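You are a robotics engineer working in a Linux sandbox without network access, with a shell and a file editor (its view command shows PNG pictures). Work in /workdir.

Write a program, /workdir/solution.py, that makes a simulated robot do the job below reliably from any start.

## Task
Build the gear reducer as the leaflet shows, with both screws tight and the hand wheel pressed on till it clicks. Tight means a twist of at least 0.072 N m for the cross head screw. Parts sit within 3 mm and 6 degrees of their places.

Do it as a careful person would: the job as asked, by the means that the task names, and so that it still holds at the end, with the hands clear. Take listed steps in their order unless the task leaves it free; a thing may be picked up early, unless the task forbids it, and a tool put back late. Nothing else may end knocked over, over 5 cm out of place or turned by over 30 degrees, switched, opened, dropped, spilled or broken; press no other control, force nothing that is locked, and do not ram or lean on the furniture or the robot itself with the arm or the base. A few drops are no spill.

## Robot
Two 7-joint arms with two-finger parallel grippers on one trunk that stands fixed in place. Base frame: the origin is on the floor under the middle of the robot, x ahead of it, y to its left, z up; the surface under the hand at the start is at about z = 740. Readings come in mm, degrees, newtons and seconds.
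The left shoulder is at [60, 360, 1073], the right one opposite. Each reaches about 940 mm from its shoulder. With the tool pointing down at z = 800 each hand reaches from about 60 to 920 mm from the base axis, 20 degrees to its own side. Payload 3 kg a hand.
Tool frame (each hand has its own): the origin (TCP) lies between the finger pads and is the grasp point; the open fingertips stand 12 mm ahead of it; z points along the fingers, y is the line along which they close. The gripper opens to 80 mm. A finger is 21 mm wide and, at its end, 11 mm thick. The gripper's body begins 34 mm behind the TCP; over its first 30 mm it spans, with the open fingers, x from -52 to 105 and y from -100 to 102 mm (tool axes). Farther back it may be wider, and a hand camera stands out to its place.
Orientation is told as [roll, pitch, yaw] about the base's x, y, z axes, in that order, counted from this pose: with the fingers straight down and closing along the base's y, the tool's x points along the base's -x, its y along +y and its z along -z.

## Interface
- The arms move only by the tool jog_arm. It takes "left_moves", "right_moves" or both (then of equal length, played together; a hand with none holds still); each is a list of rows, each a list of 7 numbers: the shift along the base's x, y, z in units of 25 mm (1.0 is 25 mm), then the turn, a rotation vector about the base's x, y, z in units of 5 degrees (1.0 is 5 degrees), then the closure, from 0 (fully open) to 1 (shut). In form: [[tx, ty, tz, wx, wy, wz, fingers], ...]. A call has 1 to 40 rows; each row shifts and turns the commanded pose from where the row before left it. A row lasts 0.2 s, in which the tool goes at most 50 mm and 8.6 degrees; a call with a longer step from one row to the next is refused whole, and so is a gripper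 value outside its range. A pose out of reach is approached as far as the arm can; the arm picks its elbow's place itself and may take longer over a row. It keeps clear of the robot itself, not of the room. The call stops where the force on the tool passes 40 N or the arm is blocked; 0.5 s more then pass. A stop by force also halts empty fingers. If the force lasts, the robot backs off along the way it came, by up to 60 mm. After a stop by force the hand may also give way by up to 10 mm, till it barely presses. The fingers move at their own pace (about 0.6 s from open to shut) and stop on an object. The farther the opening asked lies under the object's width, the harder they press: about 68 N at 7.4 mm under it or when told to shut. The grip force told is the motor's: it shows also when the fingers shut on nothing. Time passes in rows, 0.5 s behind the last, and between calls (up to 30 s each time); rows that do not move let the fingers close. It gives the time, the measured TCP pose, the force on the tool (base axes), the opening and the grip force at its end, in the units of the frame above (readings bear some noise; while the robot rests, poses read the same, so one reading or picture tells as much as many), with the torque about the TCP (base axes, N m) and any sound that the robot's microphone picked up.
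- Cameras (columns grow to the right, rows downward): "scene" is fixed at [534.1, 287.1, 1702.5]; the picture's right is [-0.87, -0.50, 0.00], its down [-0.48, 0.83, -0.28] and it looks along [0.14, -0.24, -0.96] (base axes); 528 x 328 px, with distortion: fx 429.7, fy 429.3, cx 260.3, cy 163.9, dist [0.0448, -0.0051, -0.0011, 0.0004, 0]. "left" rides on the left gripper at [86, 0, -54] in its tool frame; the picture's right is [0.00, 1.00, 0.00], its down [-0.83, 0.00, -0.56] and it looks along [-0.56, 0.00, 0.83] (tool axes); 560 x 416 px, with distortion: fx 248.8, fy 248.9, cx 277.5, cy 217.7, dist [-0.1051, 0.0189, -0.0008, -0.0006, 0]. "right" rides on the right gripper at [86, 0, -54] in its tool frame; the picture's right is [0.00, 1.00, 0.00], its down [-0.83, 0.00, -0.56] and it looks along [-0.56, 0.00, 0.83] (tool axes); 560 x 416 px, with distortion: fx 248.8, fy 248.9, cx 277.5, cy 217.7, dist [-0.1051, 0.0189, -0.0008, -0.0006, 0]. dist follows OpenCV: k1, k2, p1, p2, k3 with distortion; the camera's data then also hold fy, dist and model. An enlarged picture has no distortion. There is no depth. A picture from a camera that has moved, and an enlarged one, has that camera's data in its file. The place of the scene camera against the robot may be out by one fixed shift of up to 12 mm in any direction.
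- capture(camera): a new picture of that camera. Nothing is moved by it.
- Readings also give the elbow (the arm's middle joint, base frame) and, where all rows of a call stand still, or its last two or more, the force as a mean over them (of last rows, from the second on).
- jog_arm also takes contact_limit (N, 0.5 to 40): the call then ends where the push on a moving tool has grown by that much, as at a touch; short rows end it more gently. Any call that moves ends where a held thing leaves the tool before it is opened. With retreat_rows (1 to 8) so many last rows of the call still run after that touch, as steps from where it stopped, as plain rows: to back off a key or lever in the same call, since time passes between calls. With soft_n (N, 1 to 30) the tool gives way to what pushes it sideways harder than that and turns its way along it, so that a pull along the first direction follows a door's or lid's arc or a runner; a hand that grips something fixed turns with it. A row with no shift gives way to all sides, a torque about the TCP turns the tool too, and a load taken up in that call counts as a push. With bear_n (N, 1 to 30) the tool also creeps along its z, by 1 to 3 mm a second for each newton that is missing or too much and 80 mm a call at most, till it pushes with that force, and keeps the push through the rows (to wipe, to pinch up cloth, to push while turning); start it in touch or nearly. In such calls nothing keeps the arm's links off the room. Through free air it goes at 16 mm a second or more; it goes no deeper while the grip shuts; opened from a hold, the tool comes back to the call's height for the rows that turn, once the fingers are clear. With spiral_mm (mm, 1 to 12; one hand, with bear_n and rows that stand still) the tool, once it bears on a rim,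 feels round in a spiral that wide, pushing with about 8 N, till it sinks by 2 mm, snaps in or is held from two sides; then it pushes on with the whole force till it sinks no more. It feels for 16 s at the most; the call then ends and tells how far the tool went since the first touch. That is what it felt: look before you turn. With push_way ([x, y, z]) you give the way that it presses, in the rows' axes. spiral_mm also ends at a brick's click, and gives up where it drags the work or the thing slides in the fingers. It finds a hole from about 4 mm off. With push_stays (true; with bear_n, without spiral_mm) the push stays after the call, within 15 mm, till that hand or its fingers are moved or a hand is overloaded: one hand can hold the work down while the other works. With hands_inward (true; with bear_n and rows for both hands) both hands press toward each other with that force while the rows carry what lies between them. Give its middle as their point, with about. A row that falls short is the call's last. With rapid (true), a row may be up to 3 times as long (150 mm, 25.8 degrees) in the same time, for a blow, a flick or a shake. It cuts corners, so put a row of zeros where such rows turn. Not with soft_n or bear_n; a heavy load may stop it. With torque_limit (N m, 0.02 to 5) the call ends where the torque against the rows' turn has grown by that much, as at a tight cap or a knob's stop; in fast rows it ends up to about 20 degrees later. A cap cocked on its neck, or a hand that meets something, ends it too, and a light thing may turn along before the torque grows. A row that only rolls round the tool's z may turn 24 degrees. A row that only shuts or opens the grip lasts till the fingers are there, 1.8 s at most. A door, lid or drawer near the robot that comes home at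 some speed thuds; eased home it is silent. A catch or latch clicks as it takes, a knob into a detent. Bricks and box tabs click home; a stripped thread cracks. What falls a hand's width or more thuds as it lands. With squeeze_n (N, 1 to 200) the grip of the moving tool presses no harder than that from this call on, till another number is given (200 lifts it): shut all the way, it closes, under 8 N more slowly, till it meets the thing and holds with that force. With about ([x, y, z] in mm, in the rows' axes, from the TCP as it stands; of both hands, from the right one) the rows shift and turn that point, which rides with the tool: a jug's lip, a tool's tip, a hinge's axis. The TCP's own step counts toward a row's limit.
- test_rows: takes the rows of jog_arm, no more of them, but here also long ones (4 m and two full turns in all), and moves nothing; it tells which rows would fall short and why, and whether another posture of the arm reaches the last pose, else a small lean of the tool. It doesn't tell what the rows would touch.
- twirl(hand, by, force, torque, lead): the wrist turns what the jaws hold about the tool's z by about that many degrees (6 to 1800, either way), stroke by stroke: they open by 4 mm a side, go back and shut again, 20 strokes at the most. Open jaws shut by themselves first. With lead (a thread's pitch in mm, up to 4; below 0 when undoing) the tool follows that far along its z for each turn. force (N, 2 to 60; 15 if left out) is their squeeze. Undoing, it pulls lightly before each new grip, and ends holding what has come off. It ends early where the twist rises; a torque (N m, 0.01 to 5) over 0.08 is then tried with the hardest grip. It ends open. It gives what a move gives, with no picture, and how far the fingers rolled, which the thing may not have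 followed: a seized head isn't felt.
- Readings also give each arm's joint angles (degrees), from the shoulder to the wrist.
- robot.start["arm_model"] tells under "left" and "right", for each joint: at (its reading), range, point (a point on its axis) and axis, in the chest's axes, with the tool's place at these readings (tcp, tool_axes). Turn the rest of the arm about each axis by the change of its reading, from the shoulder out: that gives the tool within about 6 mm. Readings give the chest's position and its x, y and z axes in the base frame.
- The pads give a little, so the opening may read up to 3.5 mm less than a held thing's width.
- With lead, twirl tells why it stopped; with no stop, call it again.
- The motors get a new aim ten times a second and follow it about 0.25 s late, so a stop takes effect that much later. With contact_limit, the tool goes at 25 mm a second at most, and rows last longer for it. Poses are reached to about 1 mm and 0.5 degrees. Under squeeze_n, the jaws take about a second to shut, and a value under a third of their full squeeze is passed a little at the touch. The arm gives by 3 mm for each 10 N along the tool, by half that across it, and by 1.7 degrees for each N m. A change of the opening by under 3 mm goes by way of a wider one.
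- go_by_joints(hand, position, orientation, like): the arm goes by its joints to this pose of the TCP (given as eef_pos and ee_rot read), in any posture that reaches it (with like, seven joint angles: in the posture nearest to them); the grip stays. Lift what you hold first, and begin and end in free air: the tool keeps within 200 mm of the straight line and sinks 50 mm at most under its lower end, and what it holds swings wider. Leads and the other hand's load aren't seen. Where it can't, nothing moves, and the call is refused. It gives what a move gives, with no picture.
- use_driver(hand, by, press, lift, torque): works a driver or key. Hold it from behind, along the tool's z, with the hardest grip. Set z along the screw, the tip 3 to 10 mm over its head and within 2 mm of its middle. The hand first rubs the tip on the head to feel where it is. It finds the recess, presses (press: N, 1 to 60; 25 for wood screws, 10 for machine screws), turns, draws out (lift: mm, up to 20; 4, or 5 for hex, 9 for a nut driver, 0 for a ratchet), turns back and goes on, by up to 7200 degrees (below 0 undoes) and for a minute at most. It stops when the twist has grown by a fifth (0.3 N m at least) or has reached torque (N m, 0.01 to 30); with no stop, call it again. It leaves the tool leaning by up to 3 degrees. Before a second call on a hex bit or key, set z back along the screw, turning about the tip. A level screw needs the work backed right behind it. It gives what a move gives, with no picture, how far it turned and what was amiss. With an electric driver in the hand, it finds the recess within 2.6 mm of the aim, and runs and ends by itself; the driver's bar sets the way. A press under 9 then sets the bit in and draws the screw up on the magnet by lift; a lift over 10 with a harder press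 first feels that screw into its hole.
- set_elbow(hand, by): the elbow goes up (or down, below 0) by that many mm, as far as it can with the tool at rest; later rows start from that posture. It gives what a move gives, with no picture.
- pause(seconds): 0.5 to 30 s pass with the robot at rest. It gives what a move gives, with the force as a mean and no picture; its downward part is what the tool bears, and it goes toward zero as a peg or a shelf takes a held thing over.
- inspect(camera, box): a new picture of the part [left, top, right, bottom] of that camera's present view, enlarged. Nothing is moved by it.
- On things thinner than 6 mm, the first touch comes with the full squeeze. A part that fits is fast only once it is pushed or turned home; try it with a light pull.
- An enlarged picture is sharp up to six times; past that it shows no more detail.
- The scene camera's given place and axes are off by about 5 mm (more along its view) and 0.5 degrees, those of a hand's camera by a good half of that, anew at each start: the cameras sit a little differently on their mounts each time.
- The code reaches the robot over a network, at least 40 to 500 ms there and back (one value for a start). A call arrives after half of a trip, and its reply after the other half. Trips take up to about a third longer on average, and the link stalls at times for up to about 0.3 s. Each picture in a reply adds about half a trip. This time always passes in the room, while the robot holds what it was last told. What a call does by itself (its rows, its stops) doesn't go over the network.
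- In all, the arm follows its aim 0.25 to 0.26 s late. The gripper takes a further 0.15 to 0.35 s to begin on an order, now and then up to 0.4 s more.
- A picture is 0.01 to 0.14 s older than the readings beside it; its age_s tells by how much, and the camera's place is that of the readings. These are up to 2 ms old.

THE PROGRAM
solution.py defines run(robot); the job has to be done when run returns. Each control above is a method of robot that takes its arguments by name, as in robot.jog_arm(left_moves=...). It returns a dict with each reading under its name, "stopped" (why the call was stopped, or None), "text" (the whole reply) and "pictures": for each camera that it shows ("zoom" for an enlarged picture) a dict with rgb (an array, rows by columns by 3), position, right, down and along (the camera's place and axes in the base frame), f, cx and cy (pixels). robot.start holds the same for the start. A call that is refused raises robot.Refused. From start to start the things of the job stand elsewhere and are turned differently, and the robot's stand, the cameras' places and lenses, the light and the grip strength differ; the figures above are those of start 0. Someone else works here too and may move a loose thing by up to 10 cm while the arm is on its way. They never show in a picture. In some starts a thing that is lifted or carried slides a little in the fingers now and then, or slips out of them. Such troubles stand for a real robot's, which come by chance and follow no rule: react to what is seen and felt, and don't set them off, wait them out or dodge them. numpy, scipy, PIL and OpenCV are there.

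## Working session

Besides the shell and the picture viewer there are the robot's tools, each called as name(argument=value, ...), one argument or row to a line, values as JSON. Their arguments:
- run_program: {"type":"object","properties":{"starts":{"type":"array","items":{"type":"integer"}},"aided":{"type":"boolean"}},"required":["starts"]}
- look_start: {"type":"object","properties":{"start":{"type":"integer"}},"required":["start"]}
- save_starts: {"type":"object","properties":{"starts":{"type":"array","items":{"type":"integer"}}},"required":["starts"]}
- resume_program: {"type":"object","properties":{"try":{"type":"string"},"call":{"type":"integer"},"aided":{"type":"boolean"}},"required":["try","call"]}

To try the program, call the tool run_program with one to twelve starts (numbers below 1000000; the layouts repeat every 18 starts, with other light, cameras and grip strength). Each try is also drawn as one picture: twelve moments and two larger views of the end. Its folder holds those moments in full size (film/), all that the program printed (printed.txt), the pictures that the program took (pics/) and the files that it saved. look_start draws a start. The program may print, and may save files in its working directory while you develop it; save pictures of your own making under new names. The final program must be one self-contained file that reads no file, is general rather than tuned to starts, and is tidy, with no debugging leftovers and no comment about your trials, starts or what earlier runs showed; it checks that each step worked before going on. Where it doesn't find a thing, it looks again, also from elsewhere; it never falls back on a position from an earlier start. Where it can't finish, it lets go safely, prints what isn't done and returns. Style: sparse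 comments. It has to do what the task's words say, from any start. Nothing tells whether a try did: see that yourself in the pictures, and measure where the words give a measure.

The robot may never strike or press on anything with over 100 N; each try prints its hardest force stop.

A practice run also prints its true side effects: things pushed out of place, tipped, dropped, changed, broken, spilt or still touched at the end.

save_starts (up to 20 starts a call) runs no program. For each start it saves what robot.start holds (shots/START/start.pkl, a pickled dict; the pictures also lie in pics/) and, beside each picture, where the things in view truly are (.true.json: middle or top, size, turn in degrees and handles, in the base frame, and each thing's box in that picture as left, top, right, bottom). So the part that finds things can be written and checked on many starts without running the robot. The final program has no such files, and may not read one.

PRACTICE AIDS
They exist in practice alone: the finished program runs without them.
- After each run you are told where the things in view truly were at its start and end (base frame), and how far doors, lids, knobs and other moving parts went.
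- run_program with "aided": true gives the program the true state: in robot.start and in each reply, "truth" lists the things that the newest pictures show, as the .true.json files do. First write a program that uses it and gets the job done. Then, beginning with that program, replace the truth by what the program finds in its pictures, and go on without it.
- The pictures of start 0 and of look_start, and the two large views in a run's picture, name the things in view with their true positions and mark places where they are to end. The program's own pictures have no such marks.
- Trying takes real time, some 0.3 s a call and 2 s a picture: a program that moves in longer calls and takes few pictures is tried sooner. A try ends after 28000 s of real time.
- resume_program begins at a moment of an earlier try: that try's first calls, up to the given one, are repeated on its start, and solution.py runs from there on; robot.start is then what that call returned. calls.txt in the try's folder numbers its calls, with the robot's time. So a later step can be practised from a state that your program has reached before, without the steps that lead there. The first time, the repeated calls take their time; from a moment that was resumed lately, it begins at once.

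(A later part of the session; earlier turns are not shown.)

```bash
cd /workdir && cat src/b_parts.py src/c_arm.py
```

```text
# ---------------------------------------------------------------- the kit

PLATE, POST_TOP, FLANGE_TOP = 13.6, 59.0, 21.3
AXLES = (-46.3, -6.0, 34.3)
POSTS = (-80.0, 80.0)
HOLDER_SLOTS = (-86.0, -43.0, 0.0, 43.0, 86.0)


def teeth(count, phase):
    """Outline of an involute gear of module 2."""
    radii = np.array([count - 2.5, count - 0.7, count + 0.7, count + 2.0])
    roll = np.arccos(np.minimum(1, count * np.cos(np.radians(20)) / radii))
    half = np.degrees((np.pi / 2 - 0.05) / count + 0.0149 - np.tan(roll) + roll)
    return np.concatenate([polar(np.r_[radii, radii[::-1]], np.r_[-half, half[::-1]] + (k + phase) * 360 / count)
                           for k in range(count)])


def bore(radius, chamfer, low, high, at=(0, 0)):
    return Round([(low, radius + chamfer), (low + chamfer, radius), (high - chamfer, radius),
                  (high, radius + chamfer)], at)


def flat(outline, z, at=(0, 0)):
    return Prism(outline, z, z, at, levels=[z], uprights=False)


def gear_shape(wheels, height):
    bodies = [Prism(teeth(count, phase), low, high, uprights=False) for count, phase, low, high in wheels]
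    bodies.append(Round([(bodies[-1].high, 9.5), (height - 0.4, 9.5), (height, 9.1)], rims=[0, 2]))
    return Shape(bodies, [Prism(hexagon(10.8, 30), 0, height, uprights=False)], pitch=0.8)


def shaft_shape(length):
    return Shape([Round([(0, 3), (1, 4), (12, 4)], rims=[0, 1]), Prism(hexagon(10, 30), 12, 49),
                  Round([(49, 4), (length - 1, 4), (length, 3)], rims=[1, 2])], pitch=0.6)


class Grip:
    """A place on a part's axis for the pads: its height, its width, and how far ahead of the TCP it best lies."""

    def __init__(self, height, width, ahead):
        self.point, self.width, self.ahead = np.array([0.0, 0.0, height]), width, ahead


class Kind:
    """A sort of part. It stands on its origin, looks the same after a turn by the period, and can rest at
    the given tilts. Its first grip is the usual one; with flats, the pads only fit at those turns."""

    def __init__(self, name, shape, grips=(), rests=(0,), period=0, flats=None):
        self.name, self.shape, self.rests, self.period = name, shape, rests, period
        self.grips, self.spins = [Grip(*grip) for grip in grips], flats or range(0, 360, 10)
        points = np.concatenate([shape.edges(np.array(eye))[0] for eye in ([900, 0, 0], [0, 900, 0])])
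        self.height, self.radius = points[:, 2].max(), np.hypot(*points[:, :2].T).max()
        across = np.arange(-self.radius, self.radius, 2.5)
        levels = {z for body in shape.bodies for z in (body.low + 0.01, body.high - 0.01)}
        faces = np.array(list(itertools.product(across, across, levels)))
        points = np.concatenate([points, faces[shape.contains(faces) & (faces[:, 2] > (0 if grips else 1))]])
        self.cloud = points[np.unique(np.rint(points / 2.2), axis=0, return_index=True)[1]]
        self.middle = np.array([0.0, 0.0, self.height / 2])
        self.size = np.hypot(2 * self.radius, self.height)
        self.seen_at = 14.0 if period == 360 else self.height / 2
        self.turns = [0] if period in (0, 360) else np.arange(0, period, 3.0 if period > 60 else 6.0)


BASE = Kind("base", Shape(
    [Prism(rectangle(192, 60), 0, PLATE, levels=[PLATE], uprights=False),
     *[Round([(PLATE, 7), (POST_TOP - 0.4, 7), (POST_TOP, 6.6)], (x, 0), rims=[2]) for x in POSTS]],
    [*[bore(6.95, 0.8, -1, PLATE, (x, 0)) for x in AXLES], *[bore(2.4, 0.6, 45, POST_TOP, (x, 0)) for x in POSTS]],
    [flat(rectangle(30.6, 7.5), PLATE, (AXLES[0], -22.7))], pitch=1.5), period=360)
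HOLDER = Kind("holder", Shape([Prism(rectangle(210, 50), 0, 16)], pitch=2.0), period=360)
REST = Kind("bridge rest", Shape(
    [Prism(rectangle(134, 40), 0, 3), *[Prism(rectangle(10, 38), 3, 14, (x, 0)) for x in (-62, 62)]], pitch=2.0),
    period=180)
BUSH = Kind("bush", Shape(
    [Round([(0, 6.3), (0.6, 6.9), (9, 6.9), (9, 9.6), (9.4, 10), (16.3, 10), (16.7, 9.6)], rims=[0, 1, 4, 5, 6])],
    [bore(4.25, 0.8, 0, 16.7)], pitch=0.5), [(13, 20, 9), (4.5, 13.8, 9)], (0, 71, 90, 180))
INPUT_SHAFT = Kind("input shaft", shaft_shape(78), [(44, 10, 4), (62, 8, 6)], [90], 60, range(30, 360, 60))
SHORT_SHAFT = Kind("short shaft", shaft_shape(60), [(42, 10, 3), (55, 8, 8)], [90], 60, range(30, 360, 60))
SPACER = Kind("spacer", Shape(
    [Round([(0, 9.1), (0.4, 9.5), (13.1, 9.5), (13.5, 9.1)])], [bore(6.2, 0.8, 0, 13.5)], pitch=0.5),
    [(9, 19, 7)], (0, 90))
DOUBLE_GEAR = Kind("double gear", gear_shape([(26, 0.5, 0, 10), (14, 0, 10, 24)], 35),
                   [(30.5, 19, 7.5), (17, 31.5, 7), (5, 55.5, 7)], (0, 90, 127, 180), 180)
PINION = Kind("pinion", gear_shape([(14, 0, 0, 10)], 35), [(29.5, 19, 6), (20, 19, 6), (5, 31.5, 7)],
              (0, 90, 105, 180), 180)
OUTPUT_GEAR = Kind("output gear", gear_shape([(26, 0.5, 0, 10)], 21.75), [(17, 19, 7), (5, 55.5, 7)],
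                   (0, 90, 148, 180), 180)
BRIDGE = Kind("bridge", Shape(
    [Prism(rectangle(179.5, 25.6), 0, 8)],
    [*[bore(4.3, 1.2, 0, 8, (x, 0)) for x in AXLES], *[bore(2.75, 1.2, 0, 8, (x, 0)) for x in POSTS]],
    [flat(rectangle(31, 5.5), 8, (AXLES[0], -9.8))]), [(4, 26, 4)], (0, 180), 360, (0, 180))
SCREW = Kind("screw", Shape(
    [Round([(0, 2), (0.5, 2.5), (12, 2.5), (12, 4.5), (15.15, 4.5), (16, 3.65)], rims=[0, 3, 4, 5])],
    [Round([(13, 0.1), (16, 2.9)], rims=[1])], pitch=0.3), [(14, 9, 9.5)], (80, 180))
SOCKET = Shape([], marks=[flat(hexagon(10.8, 30), 0)], pitch=0.4)
WHEEL = Kind("hand wheel", Shape(
    [Round([(0, 14.8), (16.2, 14.8), (18, 13.1)])], [bore(4, 0.8, 0, 14)], pitch=0.6),
    [(10, 30, 5)], (0, 90, 180))

GEARS = (DOUBLE_GEAR, PINION, OUTPUT_GEAR)

# Logarithms of lightness, red over green and blue over green, each against the bare table.
COLOURS = {BASE: (0.22, 0.02, 0.03), HOLDER: (-0.4, 0.01, 0.04), BRIDGE: (-0.32, -0.22, 0.41),
           BUSH: (-0.28, 0.31, -0.3), SPACER: (-0.85, 0.02, 0.01), PINION: (-0.3, 0.18, -0.72),
           DOUBLE_GEAR: (0.14, 0.04, -0.02), OUTPUT_GEAR: (-0.48, -0.38, -0.25), WHEEL: (-0.44, 0.75, -0.02),
           INPUT_SHAFT: (-0.85, 0.02, 0.02), SHORT_SHAFT: (-0.1, 0.02, 0.035), SCREW: (-0.1, 0.02, 0.035)}


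class Part:
    """One thing of the kit. Its pose is counted from the part it rides on, and is None while not known."""

    def __init__(self, kind, pose=None, host=None):
        self.kind, self.local, self.host = kind, pose, host
        self.handy = False

    @property
    def known(self):
        return self.local is not None and (self.host is None or self.host.known)

    def forget(self):
        self.local = self.host = None

    @property
    def pose(self):
        return self.local if self.host is None else self.host.pose @ self.local

    @pose.setter
    def pose(self, pose):
        self.local = pose if self.host is None else inv(self.host.pose) @ pose

    @property
    def middle(self):
        return carry(self.pose, self.kind.middle)


# ---------------------------------------------------------------- the hand

MOUNT = frame([86, 0, -54], np.array([[0, 1, 0], [-0.827, 0, -0.5622], [-0.5622, 0, 0.827]]).T)


def finger_edges(opening):
    """The edges of fingers and palm that the hand's own camera sees, in the tool frame."""
    strokes = [((8.6, 9.4, -4.9), (8.6, 9.4, 8.7)), ((8.6, 14.3, -4.9), (8.6, 14.3, 8.7)),
               ((8.6, 1, 9.66), (8.6, 13.3, 9.66)), ((-9.3, 1, -5.2), (-9.3, 6.5, -5.2)),
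               ((7.6, 8, -5.9), (-8.3, 8, -5.9)), ((10.15, 17.4, -10.35), (10.15, 25.2, -22.35)),
               ((-10.35, 11, -10.35), (-10.35, 17.3, -22.35))]
    both = [(np.array(pair) + [0, opening / 2, 0]) * [1, side, 1] for pair in strokes for side in (-1, 1)]
    return Shape([], marks=[Strokes([*both, ((16.65, -45, -35.1), (16.65, 45, -35.1))])], pitch=0.7)


@functools.lru_cache
def hand_boxes(opening):
    """Rows of (low, high) corners in the tool frame: the two fingers first, then the rest of the hand."""
    finger = np.array([[[-10.5, 0, -6], [10.5, 14.5, 12]], [[-10.5, 8, -15], [10.5, 21, -6]],
                       [[-10.5, 12, -35], [10.5, 27, -15]]]) + [0, opening / 2, 0]
    rest = [[[-33, -104, -130], [33, 104, -33.5]], [[-53, -22, -130], [-20, 22, -43.5]],
            [[68, -26, -130], [102, 26, -52]], [[33, -26, -130], [107, 26, -62]]]
    return np.concatenate([finger, np.sort(finger * [1, -1, 1], axis=1), rest])


class Hand:
    """The hand as something that hides things from a camera."""

    def __init__(self, opening):
        self.boxes = np.concatenate([hand_boxes(opening)[:6], [[[-18, -102, -70], [18, 102, -34]]]])
        self.boxes[[0, 3], 1, 2] = 10

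    def contains(self, points):
        return np.any([((points > low) & (points < high)).all(-1) for low, high in self.boxes], 0)


CORNERS = np.array([[i, j, k] for i in (0, 1) for j in (0, 1) for k in (0, 1)])


def clearance(tool, boxes, cloud, least=15.0):
    """The least distance from the boxes of a hand at that pose to the points, if it is under the one given."""
    x, y, z = local = tool[:3, :3].T @ cloud.T - (tool[:3, 3] @ tool[:3, :3])[:, None]
    for low, high in boxes:
        (x0, y0, z0), (x1, y1, z1) = low - least, high + least
        near = local[:, (x > x0) & (x < x1) & (y > y0) & (y < y1) & (z > z0) & (z < z1)]
        if near.size:
            outside = np.maximum(np.maximum(low[:, None] - near, near - high[:, None]), 0)
            least = min(least, np.sqrt((outside ** 2).sum(0).min()))
        if least == 0:
            break
    return least


def lowest(tool, boxes):
    return (tool[..., 2, :3] @ boxes[:, CORNERS, [0, 1, 2]].reshape(-1, 3).T).min(-1) + tool[..., 2, 3]


class Trouble(Exception):
    """A step did not go as it should."""


def tool_turn(yaw, pitch=0.0, roll=0.0):
    return Rotation.from_euler("xyz", [roll, pitch, yaw], degrees=True).as_matrix() @ DOWNWARD


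def tool_heading(pose):
    return np.degrees(np.arctan2(-pose[..., 1, 0] - pose[..., 0, 1], pose[..., 1, 1] - pose[..., 0, 0]))


def tool_lean(pose):
    """The rotation vector that follows a tool's heading."""
    lean = np.array([pose[1, 2], -pose[0, 2], 0])
    return lean * np.degrees(np.arctan2(norm(lean), -pose[2, 2])) / max(norm(lean), 1e-9)


class Arm:
    def __init__(self, robot, name):
        self.robot, self.name, self.side = robot, name, 1 if name == "left" else -1
        self.shoulder = np.array([60.0, 360.0 * self.side, 1073.0])
        self.reply = robot.start
        self.lens = robot.start["pictures"][name]
        self.pose, self.samples = self.measured(), 1
        self.closure = 0.0
        self.mount = MOUNT
        self.heard = ""
        self.part = self.hold = self.grip = None

    def reading(self, what):
        return np.array(self.reply[f"{self.name}_{what}"], float)

    def measured(self):
        roll, pitch, yaw = self.reading("ee_rot")
        return frame(self.reading("eef_pos"), tool_turn(yaw, pitch, roll))

    @property
    def opening(self):
        return float(self.reading("opening"))

    @property
    def loaded(self):
        return self.part is not None and self.opening > self.grip.width / 2

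    def bearing(self, pose):
        return np.degrees(np.arctan2(pose[..., 1, 3] - self.shoulder[1], pose[..., 0, 3] - self.shoulder[0]))

    def twist(self, pose):
        """About what the last joint would read at that pose."""
        return wrap(self.side * (tool_heading(pose) - self.bearing(pose)) + 45) - 45

    def spare_reach(self, pose):
        axis = pose[..., :3, 2]
        wrist = pose[..., :3, 3] - 207 * axis - self.shoulder
        along = (wrist * axis).sum(-1)
        return 719 - np.hypot(np.sqrt((wrist ** 2).sum(-1) - along ** 2) - 88, along)

    def strain(self, pose):
        """How awkward poses are for the arm; without end for those that it can't take."""
        spare, wound = self.spare_reach(pose), np.abs(self.twist(pose) + 47)
        possible = (np.minimum(spare, self.spare_reach(shifted(pose, 70 * UP))) > 5) & (wound < 147)
        return np.where(possible, np.maximum(0, 20 - spare) / 5 + np.maximum(0, wound - 100) / 30, np.inf)

    def take_reply(self, reply, goal=None):
        """Readings are noisy, so the told pose is kept and drawn slowly toward them while they agree."""
        self.reply = reply
        self.heard += str(reply.get("heard") or "")
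        measured = self.measured()
        if goal is not None and not reply["stopped"]:
            off = difference(measured, goal)
            load = norm(self.reading("force"))
            if norm(off[:3]) < 4 + 2.5 / self.samples + 0.35 * load and norm(off[3:]) < 1.5 + 0.1 * load:
                if load < 2 and norm(difference(goal, self.pose)) > 3:
                    self.samples = min(self.samples + 1, 8)
                    goal = nudged(goal, off / self.samples)
                self.pose = goal
                return True
        self.pose, self.samples = measured, 1
        return False

    def follow(self, poses, **options):
        """Runs through the poses, one a row; tells whether the last was reached."""
        for first in range(0, len(poses), 40):
            chain = [self.pose, *poses[first:first + 40]]
            rows = [[*map(float, difference(b, a) / [25, 25, 25, 5, 5, 5]), float(self.closure)]
                    for a, b in zip(chain, chain[1:])]
            if not self.take_reply(self.robot.jog_arm(**{f"{self.name}_moves": rows}, **options), chain[-1]):
                return False
        return True

    def line(self, start, goal, pace=35.0, ease=True):
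        """Poses along a straight line; the wrist turns the way that its range allows."""
        yaw_a, lean_a, lean_b = tool_heading(start), tool_lean(start), tool_lean(goal)
        swing = self.side * (self.twist(goal) - self.twist(start)) + self.bearing(goal) - self.bearing(start)
        shift = goal[:3, 3] - start[:3, 3]
        rows = max(norm(shift) / pace, (abs(swing) + norm(lean_b - lean_a)) / min(7.5, pace / 2))
        speed = np.ones(max(1, int(np.ceil(rows))))
        if ease and rows > 0.6:
            speed = np.r_[0.4, speed, 0.4]
        return [frame(start[:3, 3] + s * shift, rot(lean_a + s * (lean_b - lean_a)) @ tool_turn(yaw_a + s * swing))
                for s in np.cumsum(speed) / speed.sum()]

    def move(self, *goals, pace=35.0, **options):
        poses = [self.pose]
        for goal in goals:
            poses += self.line(poses[-1], goal, pace, ease="contact_limit" not in options)
        return self.follow(poses[1:], **options)

    def go(self, *goals, pace=35.0):
        """A move through free air."""
        arrived = self.move(*goals, pace=pace)
        if not (arrived or self.reply["stopped"]) and norm(difference(self.pose, goals[-1])) < 15:
            arrived = self.move(goals[-1], pace=pace)
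        if self.part is not None and not self.loaded:
            raise Trouble(f"the {self.part.kind.name} slipped out of the fingers")
        if norm(self.reading("force")) > 4.5 and norm(self.rest()) > 4.5:
            self.move(shifted(self.pose, 25 * UP), pace=10)
            raise Trouble(f"the {self.name} hand met something")
        if not arrived:
            raise Trouble(f"the {self.name} hand did not get where it was sent")

    def rest(self, rows=3):
        self.follow([self.pose] * rows)
        return self.reading("force")

    def bear(self, force, rows=8, wiggle=0.0, spiral=0):
        """Presses straight down with that force and gives way to the sides; the held part may be wiggled."""
        part = self.pose @ inv(self.hold)
        turns = wiggle * np.sin(np.arange(1, rows + 1) * 4 * np.pi / rows)
        self.follow([part @ frame(turn=turn) @ self.hold for turn in turns], bear_n=force, push_way=[0, 0, -1],
                    **{"spiral_mm": spiral} if spiral else {"soft_n": 1})
        self.take_reply(self.reply)
        if not self.loaded:
            raise Trouble(f"the {self.part.kind.name} slipped out of the fingers")
        return self.reading("force")[2]

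    def open_to(self, width):
        self.closure = float(np.clip(1 - width / 80, 0, 1))
        self.follow([self.pose] * 3)

    def shut(self, force):
        self.closure = 1.0
        self.follow([self.pose] * 6, squeeze_n=force)

    def roll(self, angle, step, **options):
        count = int(np.ceil(abs(angle) / step - 0.02))
        return self.follow([self.pose @ frame(turn=angle * (k + 1) / count) for k in range(count)], **options)

    def look(self, point=None, size=None, pose=None):
        """A picture of this hand's camera; enlarged so that size mm round the point fill it."""
        camera = (self.pose if pose is None else pose) @ self.mount
        if point is None:
            return View(self.robot.capture(camera=self.name)["pictures"][self.name], camera)
        lens = self.lens
        x, y, depth = carry(inv(camera), point)
        squared = (x * x + y * y) / depth ** 2
        scale = lens["f"] / depth * (1 + lens["dist"][0] * squared + lens["dist"][1] * squared ** 2)
        full = np.array(lens["rgb"].shape[1::-1])
        half = np.clip(size * scale / full[1], 1 / 6.5, 1) * full / 2
        middle = np.clip([lens["cx"] + scale * x, lens["cy"] + scale * y], half, full - half)
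        box = [int(v) for v in np.rint(np.r_[middle - half, middle + half])]
        return View(self.robot.inspect(camera=self.name, box=box)["pictures"]["zoom"], camera)

    def calibrate(self):
        """Finds how the camera sits on the hand from a picture of the fingers."""
        view = self.look([0, 0, -8], 75, np.eye(4))
        edges = finger_edges(self.opening)
        guesses = [frame(self.mount[:3, 2] * depth) for depth in range(-18, 19, 3)]
        found = fit([view], edges, search(view, edges, guesses, 8, level=False)[0][1], [5, 5, 5, 0.4, 0.4, 0.4])
        if found.support > 0.75:
            self.mount = inv(found.pose) @ self.mount
        return found.support > 0.75
```

```bash
cd /workdir && cat src/d_cell.py src/e_find.py
```

```text
# ---------------------------------------------------------------- the work place

WORK_AREA = np.array([[540.0, -564.0], [1100.0, 660.0]])
GRID = np.stack(np.meshgrid(*[np.arange(low, high, 4.0) for low, high in WORK_AREA.T], indexing="ij"), -1)


def raised(pose, height):
    return shifted(pose, height * UP)


class Cell:
    """What is known of the table, and how the hands get about on it."""

    def __init__(self, robot):
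        self.arms = [Arm(robot, "left"), Arm(robot, "right")]
        self.base, self.holder = Part(BASE), Part(HOLDER)
        loose = (BRIDGE, DOUBLE_GEAR, OUTPUT_GEAR, PINION, WHEEL, SPACER, BUSH, BUSH, BUSH)
        stored = (INPUT_SHAFT, SHORT_SHAFT, SHORT_SHAFT, SCREW, SCREW)
        self.parts = [self.base, self.holder, *map(Part, loose),
                      *[Part(kind, frame([x, 0, 9 if kind is SCREW else 4]), self.holder)
                        for kind, x in zip(stored, HOLDER_SLOTS)]]
        self.floor_plan = np.zeros(GRID.shape[:2], int)
        self.clutter = np.zeros((0, 3))

    def every(self, kind):
        return [part for part in self.parts if part.kind is kind]

    def holding(self, part):
        return next((arm for arm in self.arms if arm.part is part), None)

    def group(self, host, without=()):
        """The part with all that rides on it, as one shape."""
        riders = [(part.kind.shape, part.local) for part in self.parts if part.host is host and part not in without]
        return Group([(host.kind.shape, np.eye(4)), *riders]) if riders else host.kind.shape

    def others(self, point, radius, without=()):
        return [part for part in self.parts if part.known and part not in without
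                and norm((part.middle - point)[:2]) < radius + part.kind.size / 2]

    def cloud(self, point, radius, without=()):
        clouds = [carry(part.pose, part.kind.cloud) for part in self.others(point, radius, without)]
        cloud = np.concatenate([self.clutter, *clouds])
        return cloud[np.hypot(*(cloud - point)[:, :2].T) < radius]

    def scene(self, arm, point, without=()):
        """What may hide things near the point from that hand's camera."""
        near = [(part.kind.shape, part.pose) for part in self.others(point, 60, without)]
        held = [(arm.part.kind.shape, arm.pose @ inv(arm.hold))] if arm.loaded else []
        return [(Hand(arm.opening), arm.pose), *held, *near]

    def park(self, arm):
        goal = frame([430, 450 * arm.side, 960], tool_turn(0))
        if norm(difference(goal, arm.pose)[:3]) > 20:
            self.fly(arm, goal)

    def travel(self, arm, goal):
        self.park(self.arms[self.arms[0] is arm])
        self.fly(arm, goal)

    def fly(self, arm, goal):
        """Up, across at the lowest height that clears everything, and down."""
        boxes = hand_boxes(max(arm.opening, 80 * (1 - arm.closure)))
        if arm.loaded:
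            load = carry(inv(arm.hold), arm.part.kind.cloud)
            boxes = np.concatenate([boxes, [[load.min(0), load.max(0)]]])
        start = arm.pose
        way = difference(goal, start)
        cloud = self.cloud(start[:3, 3] + way[:3] / 2, norm(way[:2]) / 2 + 170)
        floor = TABLE + (42 if norm(way[:2]) > 25 or norm(way[3:]) > 20 else 0)
        best = (-np.inf, [])
        for height in min(start[2, 3], goal[2, 3]) + np.arange(0, 170, 10):
            ends = [raised(pose, max(0, height - pose[2, 3])) for pose in (start, goal)]
            path = [ends[0], *arm.line(*ends, pace=12, ease=False)]
            room = min(min(clearance(pose, boxes, cloud), lowest(pose, boxes) - floor + 12) for pose in path)
            if room > best[0] + 1:
                best = (room, ends)
            if room > 12:
                break
        if best[0] < 1:
            raise Trouble(f"there is no free way for the {arm.name} hand")
        stops = [start, *best[1], goal]
        arm.go(*[b for a, b in zip(stops, stops[1:]) if norm(difference(a, b)) > 0.01])

    @staticmethod
    def crowding(tool, opening, cloud, target):
        """How awkward a pose of the hand is for the room round it and for the camera's view of the target."""
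        boxes = hand_boxes(opening)
        floor = lowest(tool, boxes) - 0.8
        cloud = cloud[cloud[:, 2] > floor]
        gap = clearance(tool, boxes, cloud) if floor > TABLE else 0
        if gap < 1.5 or any(clearance(raised(tool, lift), boxes, cloud, 1.5) < 1.5 for lift in (12, 28)):
            return np.inf
        way = carry(tool, MOUNT[:3, 3]) + 20 * UP - target
        along = (cloud - target) @ way / norm(way)
        aside = np.square(cloud[along > 14] - target).sum(1) - along[along > 14] ** 2
        return 20 / gap + (15 - np.sqrt(np.abs(aside).min(initial=225))) / 4

    def plan(self, part, seat=None, turns=(), arms=None, extra=np.zeros((0, 3))):
        """A good (cost, arm, hold, grip) for taking the part to the seat; with no seat, for setting it down."""
        kind, arms = part.kind, arms or self.arms
        here = np.concatenate([self.cloud(part.middle, 200, [part]), extra])
        there = None if seat is None else self.cloud(seat[:3, 3], 200, [part])
        grips, penalties, pitches, styles = hold_styles(kind, seat is None)
        tools = part.pose @ np.array([frame(turn=spin) for spin in kind.spins])[:, None] @ styles
        leans = np.abs(np.degrees(np.arcsin(np.clip(tools[..., 2, :2], -1, 1))))
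        costs = penalties + leans[..., 1] / 1.5 + np.maximum(leans[..., 0], abs(pitches) * (seat is not None)) / 3
        costs[(tools[..., 2, 2] > -0.45) | (lowest(tools, hand_boxes(20)) < TABLE + 0.8)] = np.inf
        costs = np.array([costs + arm.strain(tools) + abs(arm.twist(tools) - arm.twist(arm.pose)) / 200 for arm in arms])

        @functools.cache
        def crowding_there(style, spin):
            goal = seat @ frame(turn=spin) @ styles[style]
            return self.crowding(goal, grips[style].width + 6, there, carry(seat, kind.middle))

        @functools.cache
        def arrivals(arm, style, spins):
            goals = seat @ np.array([frame(turn=spin) for spin in spins]) @ styles[style]
            ends = [strain + (strain < np.inf and crowding_there(style, spin))
                    for strain, spin in zip(arm.strain(goals), spins)]
            return np.array(ends), arm.twist(goals)

        best = (np.inf, None, None, None)
        for place in zip(*np.unravel_index(np.argsort(costs, axis=None), costs.shape)):
            cost, arm, spin, style, tool = costs[place], arms[place[0]], kind.spins[place[1]], place[2], tools[place[1:]]
            if cost + 2.6 >= 0.8 * best[0]:
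                break
            if seat is None:
                cost += 1.3
            else:
                ends, twists = arrivals(arm, style, tuple(sorted((spin + turn) % 360 for turn in turns)))
                cost += (ends + abs(twists - arm.twist(tool)) / 200).min()
            if cost + 1.3 < best[0]:
                cost += self.crowding(tool, grips[style].width + 12, here, carry(part.pose, grips[style].point))
                best = min(best, (cost, arm, frame(turn=spin) @ styles[style], grips[style]), key=lambda entry: entry[0])
        return best

    def awkwardness(self, arm, part, hold, grip, goals):
        """What it costs the hand to bring the part, held so, to each of these poses."""
        cloud, tools = self.cloud(goals[0][:3, 3], 200, [part]), np.array(goals) @ hold
        costs = arm.strain(tools) + abs(arm.twist(tools) - arm.twist(arm.pose)) / 200
        for i in np.flatnonzero(costs < np.inf):
            costs[i] += self.crowding(tools[i], grip.width + 6, cloud, carry(goals[i], part.kind.middle))
        return costs

    def landing(self, arm, part, hold, grip):
        """The best (cost, pose) for the part, held so, on a free place of the table and as upright as can be."""
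        kind, yaw = part.kind, yaw_of(self.base.pose)
        things = self.cloud(np.array([750.0, 0, TABLE]), 800, [part])[:, :2]
        things, base = cKDTree(np.r_[things, GRID[self.floor_plan <= 0]]), cKDTree(carry(self.base.pose, BASE.cloud)[:, :2])

        def cramped(points):
            room = things.query(points[..., :2])[0].min(-1)
            spare = np.minimum(room, base.query(points[..., :2])[0].min(-1) - 50)
            return np.where(room > 8, np.maximum(0, 70 - spare) ** 2 / 150, np.inf)

        points = GRID[::5, ::5].reshape(-1, 2)
        penalty = (cramped(points[:, None] + polar(np.linspace(-1, 1, 7) * kind.radius, yaw))
                   + np.abs(points[:, 0] - 660) / 14 + np.linalg.norm(points - arm.pose[:2, 3], axis=1) / 80
                   + np.maximum(0, np.linalg.norm(points - arm.shoulder[:2], axis=1) - 720) / 5)
        spots = []
        for i in np.argsort(penalty)[:200]:
            if len(spots) < 12 and all(norm(points[i] - points[other]) > 35 for other in spots):
                spots.append(i)
        headings = np.arange(-45, 46, 15) if kind is BRIDGE else np.arange(0, 360, 15)
        tilts, poses = landings(kind, hold, grip)
        best = (np.inf, None)
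        for cost, k, i in sorted((tilt / 2 + penalty[i], k, i) for k, tilt in enumerate(tilts) for i in spots):
            if cost + 3 >= best[0]:
                break
            spot = frame([*points[i], TABLE], yaw)
            goals = np.array([spot @ frame(turn=heading) @ poses[k] for heading in headings])
            costs = cost + self.awkwardness(arm, part, hold, grip, goals) + (kind is BRIDGE) * abs(headings) / 10
            costs += cramped(np.array([carry(goal, kind.cloud[::len(kind.cloud) // 40]) for goal in goals])) / 2
            # A lying part whose top points away could not be taken from that side.
            costs += 12 * np.maximum(0, goals[:, :2, 2] @ polar(1, arm.bearing(spot)))
            best = min(best, (costs.min(), goals[np.argmin(costs)]), key=lambda entry: entry[0])
        return best


def lying(kind, turns):
    """The poses of a part that touches level ground at the origin when it is turned so."""
    poses = np.tile(np.eye(4), (len(turns), 1, 1))
    poses[:, :3, :3] = turns
    poses[:, :3, 3] = -np.c_[(turns @ kind.middle)[:, :2], (turns[:, 2] @ kind.cloud.T).min(1)]
    return poses


def landings(kind, hold, grip):
    """The tilts at which a part, held so, can be let go on level ground, and its poses then."""
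    tilts = np.arange(0, 181, 3)
    tilts = tilts[np.any([abs(tilts - rest) <= (7 if rest else 24) for rest in kind.rests], 0)]
    lean = tool_lean(hold)
    poses = lying(kind, rot(-np.outer(tilts, lean / max(norm(lean), 1e-9))))
    free = (lowest(poses @ hold, hand_boxes(grip.width + 6)) > 0.8) & ((poses @ hold)[:, 2, 2] < -0.45)
    return tilts[free], poses[free]


@functools.cache
def hold_styles(kind, rough):
    """Ways to hold a part, but for the spin about its axis: grips, penalties, pitches and tool poses in the
    part's frame. Rough ones only serve to set it down, and are the worse the less upright they can do so."""
    bridge = kind is BRIDGE
    rolls = [0] if not rough else range(-27, 28, 3) if bridge else range(-12, 13, 6)
    offsets = [0] if not bridge else range(-72, 73, 18) if rough else (0, 18, -18)
    pitches = range(-32, 49, 8) if bridge else range(-176, 177, 8) if rough else range(-56, 57, 8)
    found = []
    for grip in kind.grips if rough or 0 not in kind.rests else kind.grips[:1]:
        depths = sorted({grip.ahead, max(grip.ahead, 7.5), 9.5, 10.5})
        sides = [0] if bridge else (0, 4, -4, 7.5, -7.5)
        for pitch, roll, offset, ahead, side in itertools.product(pitches, rolls, offsets, depths, sides):
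            if (roll and (side or ahead > 10 or abs(pitch) > 50)) or (side and not pitch):
                continue
            penalty = abs(offset) / 8 + abs(side) / 3 + (ahead - grip.ahead) / 3 + 2 * (ahead > 10)
            penalty += 6 * (grip is not kind.grips[0])
            turn = rot([roll, 0, 0]) @ tool_turn(0, pitch)
            tool = frame(grip.point + [offset, 0, 0] - turn @ [side, 0, ahead], turn)
            if rough:
                left = landings(kind, tool, grip)[0].min(initial=999) - min(kind.rests)
                penalty += left / 3 + 30 * (left > 24) + 30 * (left > 112)
            if penalty < 200 and clearance(frame(turn=kind.spins[0]) @ tool, hand_boxes(grip.width + 5), kind.cloud, 0.5) == 0.5:
                found.append((grip, penalty, pitch, tool))
    grips, *columns = zip(*found)
    return grips, *map(np.array, columns)


# ---------------------------------------------------------------- finding things

LOOKOUTS = ((1, 690, -20, 1020, 3), (1, 700, -300, 1010, 3), (0, 700, 320, 1010, 3), (0, 720, 130, 990, 10),
            (0, 620, 450, 1000, 0), (1, 600, -100, 960, 0), (0, 600, 160, 960, 0), (1, 750, -120, 980, 16))


def silhouette(view, points, grow=0):
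    mask = np.zeros(view.rgb.shape[:2], np.uint8)
    cv2.fillConvexPoly(mask, cv2.convexHull(np.rint(view.project(points)).astype(np.int32)), 1)
    return ndimage.maximum_filter(mask, 2 * grow + 1) > 0


class Overview:
    """A wide picture of the table, with each pixel's colour told against the bare table's."""

    def __init__(self, arm):
        self.view = view = arm.look()
        pixels = np.stack(np.meshgrid(*map(np.arange, view.size)), -1)
        places = view.ground(pixels, TABLE)[..., :2]
        self.valid = ((places > WORK_AREA[0]) & (places < WORK_AREA[1])).all(-1) & view.shows(pixels)
        for box in Hand(arm.opening).boxes:
            self.valid &= ~silhouette(view, carry(arm.pose, box[CORNERS, [0, 1, 2]]), 5)
        if arm.loaded:
            self.valid &= ~silhouette(view, carry(arm.pose @ inv(arm.hold), arm.part.kind.cloud), 12)
        tone = np.log(view.tone)
        u, v = np.moveaxis(2 * pixels / view.size - 1, -1, 0)
        terms = np.stack([u ** i * v ** j for i in range(5) for j in range(5 - i)], -1)
        table = np.median(tone[self.valid], 0)
        for limit in (0.25, 0.15, 0.1, 0.07, 0.07):
            bare = self.valid & (np.abs(tone - table).max(-1) < limit)
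            table = terms @ np.linalg.lstsq(terms[bare][::7], tone[bare][::7], rcond=0.02)[0]
        self.colour = (tone - table) @ np.array([[1, 1, 1], [3, -3, 0], [0, -3, 3]]).T / 3
        self.bare = (np.abs(self.colour - [-0.1, 0, 0]) < [0.2, 0.03, 0.03]).all(-1)

    def covered(self, parts, grow):
        masks = [silhouette(self.view, carry(part.pose, part.kind.cloud), grow) for part in parts if part.known]
        return np.any([np.zeros_like(self.valid), *masks], 0)

    def like(self, kind):
        light, *tint = COLOURS[kind]
        spread = 0.025 + 0.3 * norm(tint)
        return (np.abs(self.colour - COLOURS[kind]) < [0.14 + 0.15 * abs(light) + spread, spread, spread]).all(-1)

    def blobs(self, kind, taken):
        """Patches of the kind's colour and about its size, as (misfit, middle, heading of the long side)."""
        view, found = self.view, []
        mask = self.like(kind) & ~self.bare & self.valid & ~taken
        labels, _ = ndimage.label(ndimage.gaussian_filter(mask.astype(float), 1 + min(kind.radius, 28) / 14) > 0.4)
        large = np.flatnonzero(np.bincount(labels.ravel()) > kind.size ** 2 / 50)
        for label in np.setdiff1d(large, [0, *labels[ndimage.binary_dilation(~self.valid, iterations=2)]]):
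            blob = ndimage.binary_fill_holes(labels == label)
            points = view.ground(np.argwhere(blob)[:, ::-1], TABLE + kind.seen_at)
            middle, (length, width), heading = cv2.minAreaRect(points[:, :2].astype(np.float32))
            heading += 90 * (width > length)
            model = silhouette(view, carry(frame([*middle, TABLE], heading), kind.cloud))
            ring = ndimage.maximum_filter(blob, 15) & ~ndimage.maximum_filter(blob, 9) & ~taken
            misfit = abs(np.log(blob.sum() / max(model.sum(), 1))) + 1.5 * np.mean(~(self.bare & self.valid)[ring])
            if misfit < 1.3:
                found.append((misfit, middle, heading))
        return sorted(found)


class Eyes:
    """Finds the parts and measures how they stand."""

    def __init__(self, cell):
        self.cell = cell

    def missing(self):
        held = [arm.part for arm in self.cell.arms]
        return [part for part in self.cell.parts if part.local is None and part not in held]

    def survey(self, needed, least=1):
        """Looks over the table from one place after another till the needed parts are found."""
        cell = self.cell
        for arm in cell.arms:
            if arm.pose[2, 3] < 920:
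                arm.go(raised(arm.pose, 930 - arm.pose[2, 3]), pace=20)
        for count, (index, x, y, z, pitch) in enumerate(LOOKOUTS):
            if count >= least and all(part.known for part in needed):
                return
            arm = cell.arms[index]
            if arm.part is None:
                arm.closure = 0.0
            cell.travel(arm, frame([x, y, z], tool_turn(0, pitch)))
            self.take_stock(arm, Overview(arm))
        for part in needed:
            if not part.known:
                raise Trouble(f"the {part.kind.name} is nowhere to be seen")

    def take_stock(self, arm, over):
        cell = self.cell
        for part in cell.parts:
            if part.known and part.host is None and part.kind in COLOURS:
                shown = over.covered([part], 0) & over.valid
                if shown.sum() > 40 and over.bare[shown].mean() > 0.6:
                    part.forget()
        for part in self.missing():
            for misfit, middle, heading in over.blobs(part.kind, over.covered(cell.parts, 3))[:3]:
                note("blob", part.kind.name, misfit, np.array(middle), heading)
                if self.identify(arm, part, middle, heading):
                    break
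            if part.kind is BRIDGE and part.known and part.pose[2, 3] > TABLE + 7 and not cell.every(REST):
                cell.parts.append(Part(REST, raised(part.pose, -14)))
        self.chart(over)

    def identify(self, arm, part, middle, heading):
        """Tells by an enlarged picture whether the part stands at that place."""
        kind = part.kind
        turns = heading + np.add.outer([0, 180], [-4, -2, 0, 2, 4]).ravel() if kind.period == 360 else kind.turns
        levels = (0, 14) if kind is BRIDGE else [0]
        poses = [frame([*middle, TABLE + level], turn) for level in levels for turn in turns]
        centre = carry(poses[0], kind.middle)
        view = arm.look(centre, kind.size + 30)
        shape, scene = self.cell.group(part), self.cell.scene(arm, centre, [part])
        score, pose = search(view, shape, poses, 6 + kind.size / 10, scene, grain=1.0)[0]
        found = fit([view], shape, pose, [5, 5, 1, 0.2, 0.2, 4], scene, 2.5, kind.middle)
        note("identify", kind.name, score, found.support, found.pose[:3, 3], yaw_of(found.pose), view=view, items=[(shape, found.pose)], scene=scene)
        if found.support > 0.5 and score > 0.2:
            part.pose = frame([*found.pose[:2, 3], pose[2, 3]], yaw_of(found.pose))
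        return part.known

    def chart(self, over):
        """Whatever else hides the table is an obstacle; a wide one, like the leaflet, only slopes in front."""
        cell, view = self.cell, over.view
        pixels = view.project(np.dstack([GRID, np.full(GRID.shape[:2], TABLE)]))
        islands, _ = ndimage.label(ndimage.binary_opening(over.bare & over.valid, iterations=2))
        table = (np.bincount(islands.ravel()) > 2500)[islands] & (islands > 0)
        other = ndimage.binary_opening(~table & ~over.covered(cell.parts, 6), iterations=2)
        bare, other = (view.shows(pixels) & (view.sample(pixels, (mask & over.valid).astype(np.float32)) > 0.9)
                       for mask in (~other, other))
        cell.floor_plan[other & (cell.floor_plan == 0)] = -1
        cell.floor_plan[bare] = 1
        nearest = ndimage.distance_transform_edt(cell.floor_plan == 0, return_distances=False, return_indices=True)
        blocked = cell.floor_plan[tuple(nearest)] < 0
        labels, _ = ndimage.label(blocked)
        wide = (np.bincount(labels.ravel()) > 1500)[labels]
        depth = np.where(wide, *(ndimage.distance_transform_edt(blocked, (4, aside)) for aside in (24, 4)))
        edge = blocked & (depth < 130)
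        cell.clutter = np.c_[GRID[edge], TABLE + 2 + 1.8 * depth[edge]]

    def locate(self, arm, part):
        """Looks closely at a part that stands about where it is believed to, and corrects its pose."""
        kind = part.kind
        view = arm.look(part.middle, min(kind.size, 150) + 14)
        scene = self.cell.scene(arm, part.middle, [part])
        score, pose = search(view, kind.shape, [part.pose @ frame(turn=turn) for turn in kind.turns], 10, scene)[0]
        found = fit([view], kind.shape, pose, [5, 5, 0.3, 0.2, 0.2, 4], scene, 1.5, kind.middle)
        if kind in GEARS and found.support > 0.3:
            found = self.clock(view, kind, found.pose, scene)
        note("locate", kind.name, score, found.support, difference(found.pose, part.pose), view=view, items=[(kind.shape, found.pose)], scene=scene)
        if found.support < 0.5:
            part.forget()
            raise Trouble(f"the {kind.name} is not where it was")
        part.pose = found.pose

    @staticmethod
    def clock(view, kind, pose, scene):
        """A gear's teeth fit in many turns; its hexagonal socket tells which is the true one."""
        top = frame(kind.height * UP)
        socket = search(view, SOCKET, [pose @ top @ frame(turn=turn) for turn in range(0, 60, 2)], 1, grain=0.2)[0][1]
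        socket = fit([view], SOCKET, socket, [1, 1, 0.2, 0.2, 0.2, 4], (), 0.7).pose
        pose = pose @ frame(turn=yaw_of(inv(pose) @ socket))
        fits = [fit([view], kind.shape, pose @ frame(turn=turn), [5, 5, 0.3, 0.2, 0.2, 4], scene, 1.5, kind.middle)
                for turn in (0, 60, 120)]
        return max(fits, key=lambda found: found.support - abs(wrap(yaw_of(inv(pose) @ found.pose), 60)) / 30)

    def in_hand(self, arm):
        """Looks how the part sits in the fingers; tells whether it was made out."""
        kind, pose, pivot = arm.part.kind, inv(arm.hold), arm.grip.point
        view = arm.look(carry(pose, kind.middle), min(kind.size, 110) + 8, np.eye(4))
        scene = [(Hand(arm.opening), np.eye(4))]

        def fitted(start, expect):
            return fit([view], kind.shape, start, [1.5, 0.5, 1.5, 3, 4, 3], scene, 1.5, pivot, expect)

        score, guess = search(view, kind.shape, [pose], 6, scene, level=False)[0]
        found = max((fitted(start, pose) for start in (pose, guess)), key=lambda found: found.support)
        if found.support < 0.7:
            swung = [nudged(pose @ frame(pivot), np.array([0, 0, slide, 0, turn, 0])) @ frame(-pivot)
                     for turn in range(-40, 41, 4) for slide in (0, 5)]
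            guesses = search(view, kind.shape, swung, 7, scene, level=False)[:3]
            found = max([found, *[fitted(guess, guess) for _, guess in guesses]], key=lambda found: found.support)
        note("in hand", kind.name, score, found.support, difference(found.pose @ frame(arm.grip.point), pose @ frame(arm.grip.point)), view=view, items=[(kind.shape, found.pose)], scene=scene)
        if found.support >= 0.5:
            arm.hold = inv(found.pose)
        return found.support >= 0.5

    def examine(self, arm, part):
        part.pose = frame([*part.middle[:2], TABLE], yaw_of(part.pose))

    def sight(self, arm, spot, without=()):
        """Measures the base near a spot of its own frame; gives the picture and the base's pose in it."""
        cell, base = self.cell, self.cell.base
        view = arm.look(carry(base.pose, spot), 100)
        shape = cell.group(base, without)
        scene = cell.scene(arm, carry(base.pose, spot), [base, *[part for part in cell.parts
                                                                 if part.host is base and part not in without]])
        score, pose = search(view, shape, [raised(base.pose, height) for height in (0, -3, 3)], 7, scene)[0]
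        found = fit([view], shape, pose, [3, 3, 1, 0.3, 0.3, 1], scene, 1.5, expect=base.pose)
        note("base", score, found.support, difference(found.pose, base.pose), view=view, items=[(shape, found.pose)], scene=scene)
        if found.support < 0.45:
            base.forget()
            raise Trouble("the base is not where it was")
        level = frame(turn=yaw_of(found.pose))
        base.pose = shifted(level, carry(found.pose, spot) - carry(level, spot))
        return view, found.pose

    def gauge(self, arm, gear):
        """Measures how a built-in gear is turned."""
        kind = gear.kind
        view = arm.look(gear.middle, kind.size + 6)
        scene = self.cell.scene(arm, gear.middle, [gear])
        poses = [gear.pose @ frame(turn=turn) for turn in np.arange(-6, 6.1, 1.5)]
        score, pose = search(view, kind.shape, poses, 2.5, scene)[0]
        found = fit([view], kind.shape, pose, [2, 2, 1, 0.5, 0.5, 4], scene, 1.0, kind.middle)
        note("gauge", kind.name, score, found.support, difference(found.pose, gear.pose), view=view, items=[(kind.shape, found.pose)], scene=scene)
        if found.support > 0.4:
            gear.local = gear.local @ frame(turn=difference(found.pose, gear.pose)[5])

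    def lift_of(self, arm, part, most):
        """How far a built-in part stands over its seat; None if it isn't there."""
        kind = part.kind
        view, base = self.sight(arm, carry(part.local, kind.middle), [part])
        seat, scene = base @ part.local, self.cell.scene(arm, part.middle, [part])
        score, pose = search(view, kind.shape, [raised(seat, h) for h in np.arange(0, most, 1.5)], 0.5, scene)[0]
        lift = pose[2, 3] - seat[2, 3]
        found = fit([view], kind.shape, pose, [0.15, 0.15, 3, 0.5, 0.5, 3], scene, 1.0, expect=raised(seat, lift))
        note("lift", kind.name, score, found.support, lift, difference(found.pose, seat), view=view, items=[(kind.shape, found.pose)], scene=scene)
        return found.pose[2, 3] - seat[2, 3] if found.support > 0.35 else None
```

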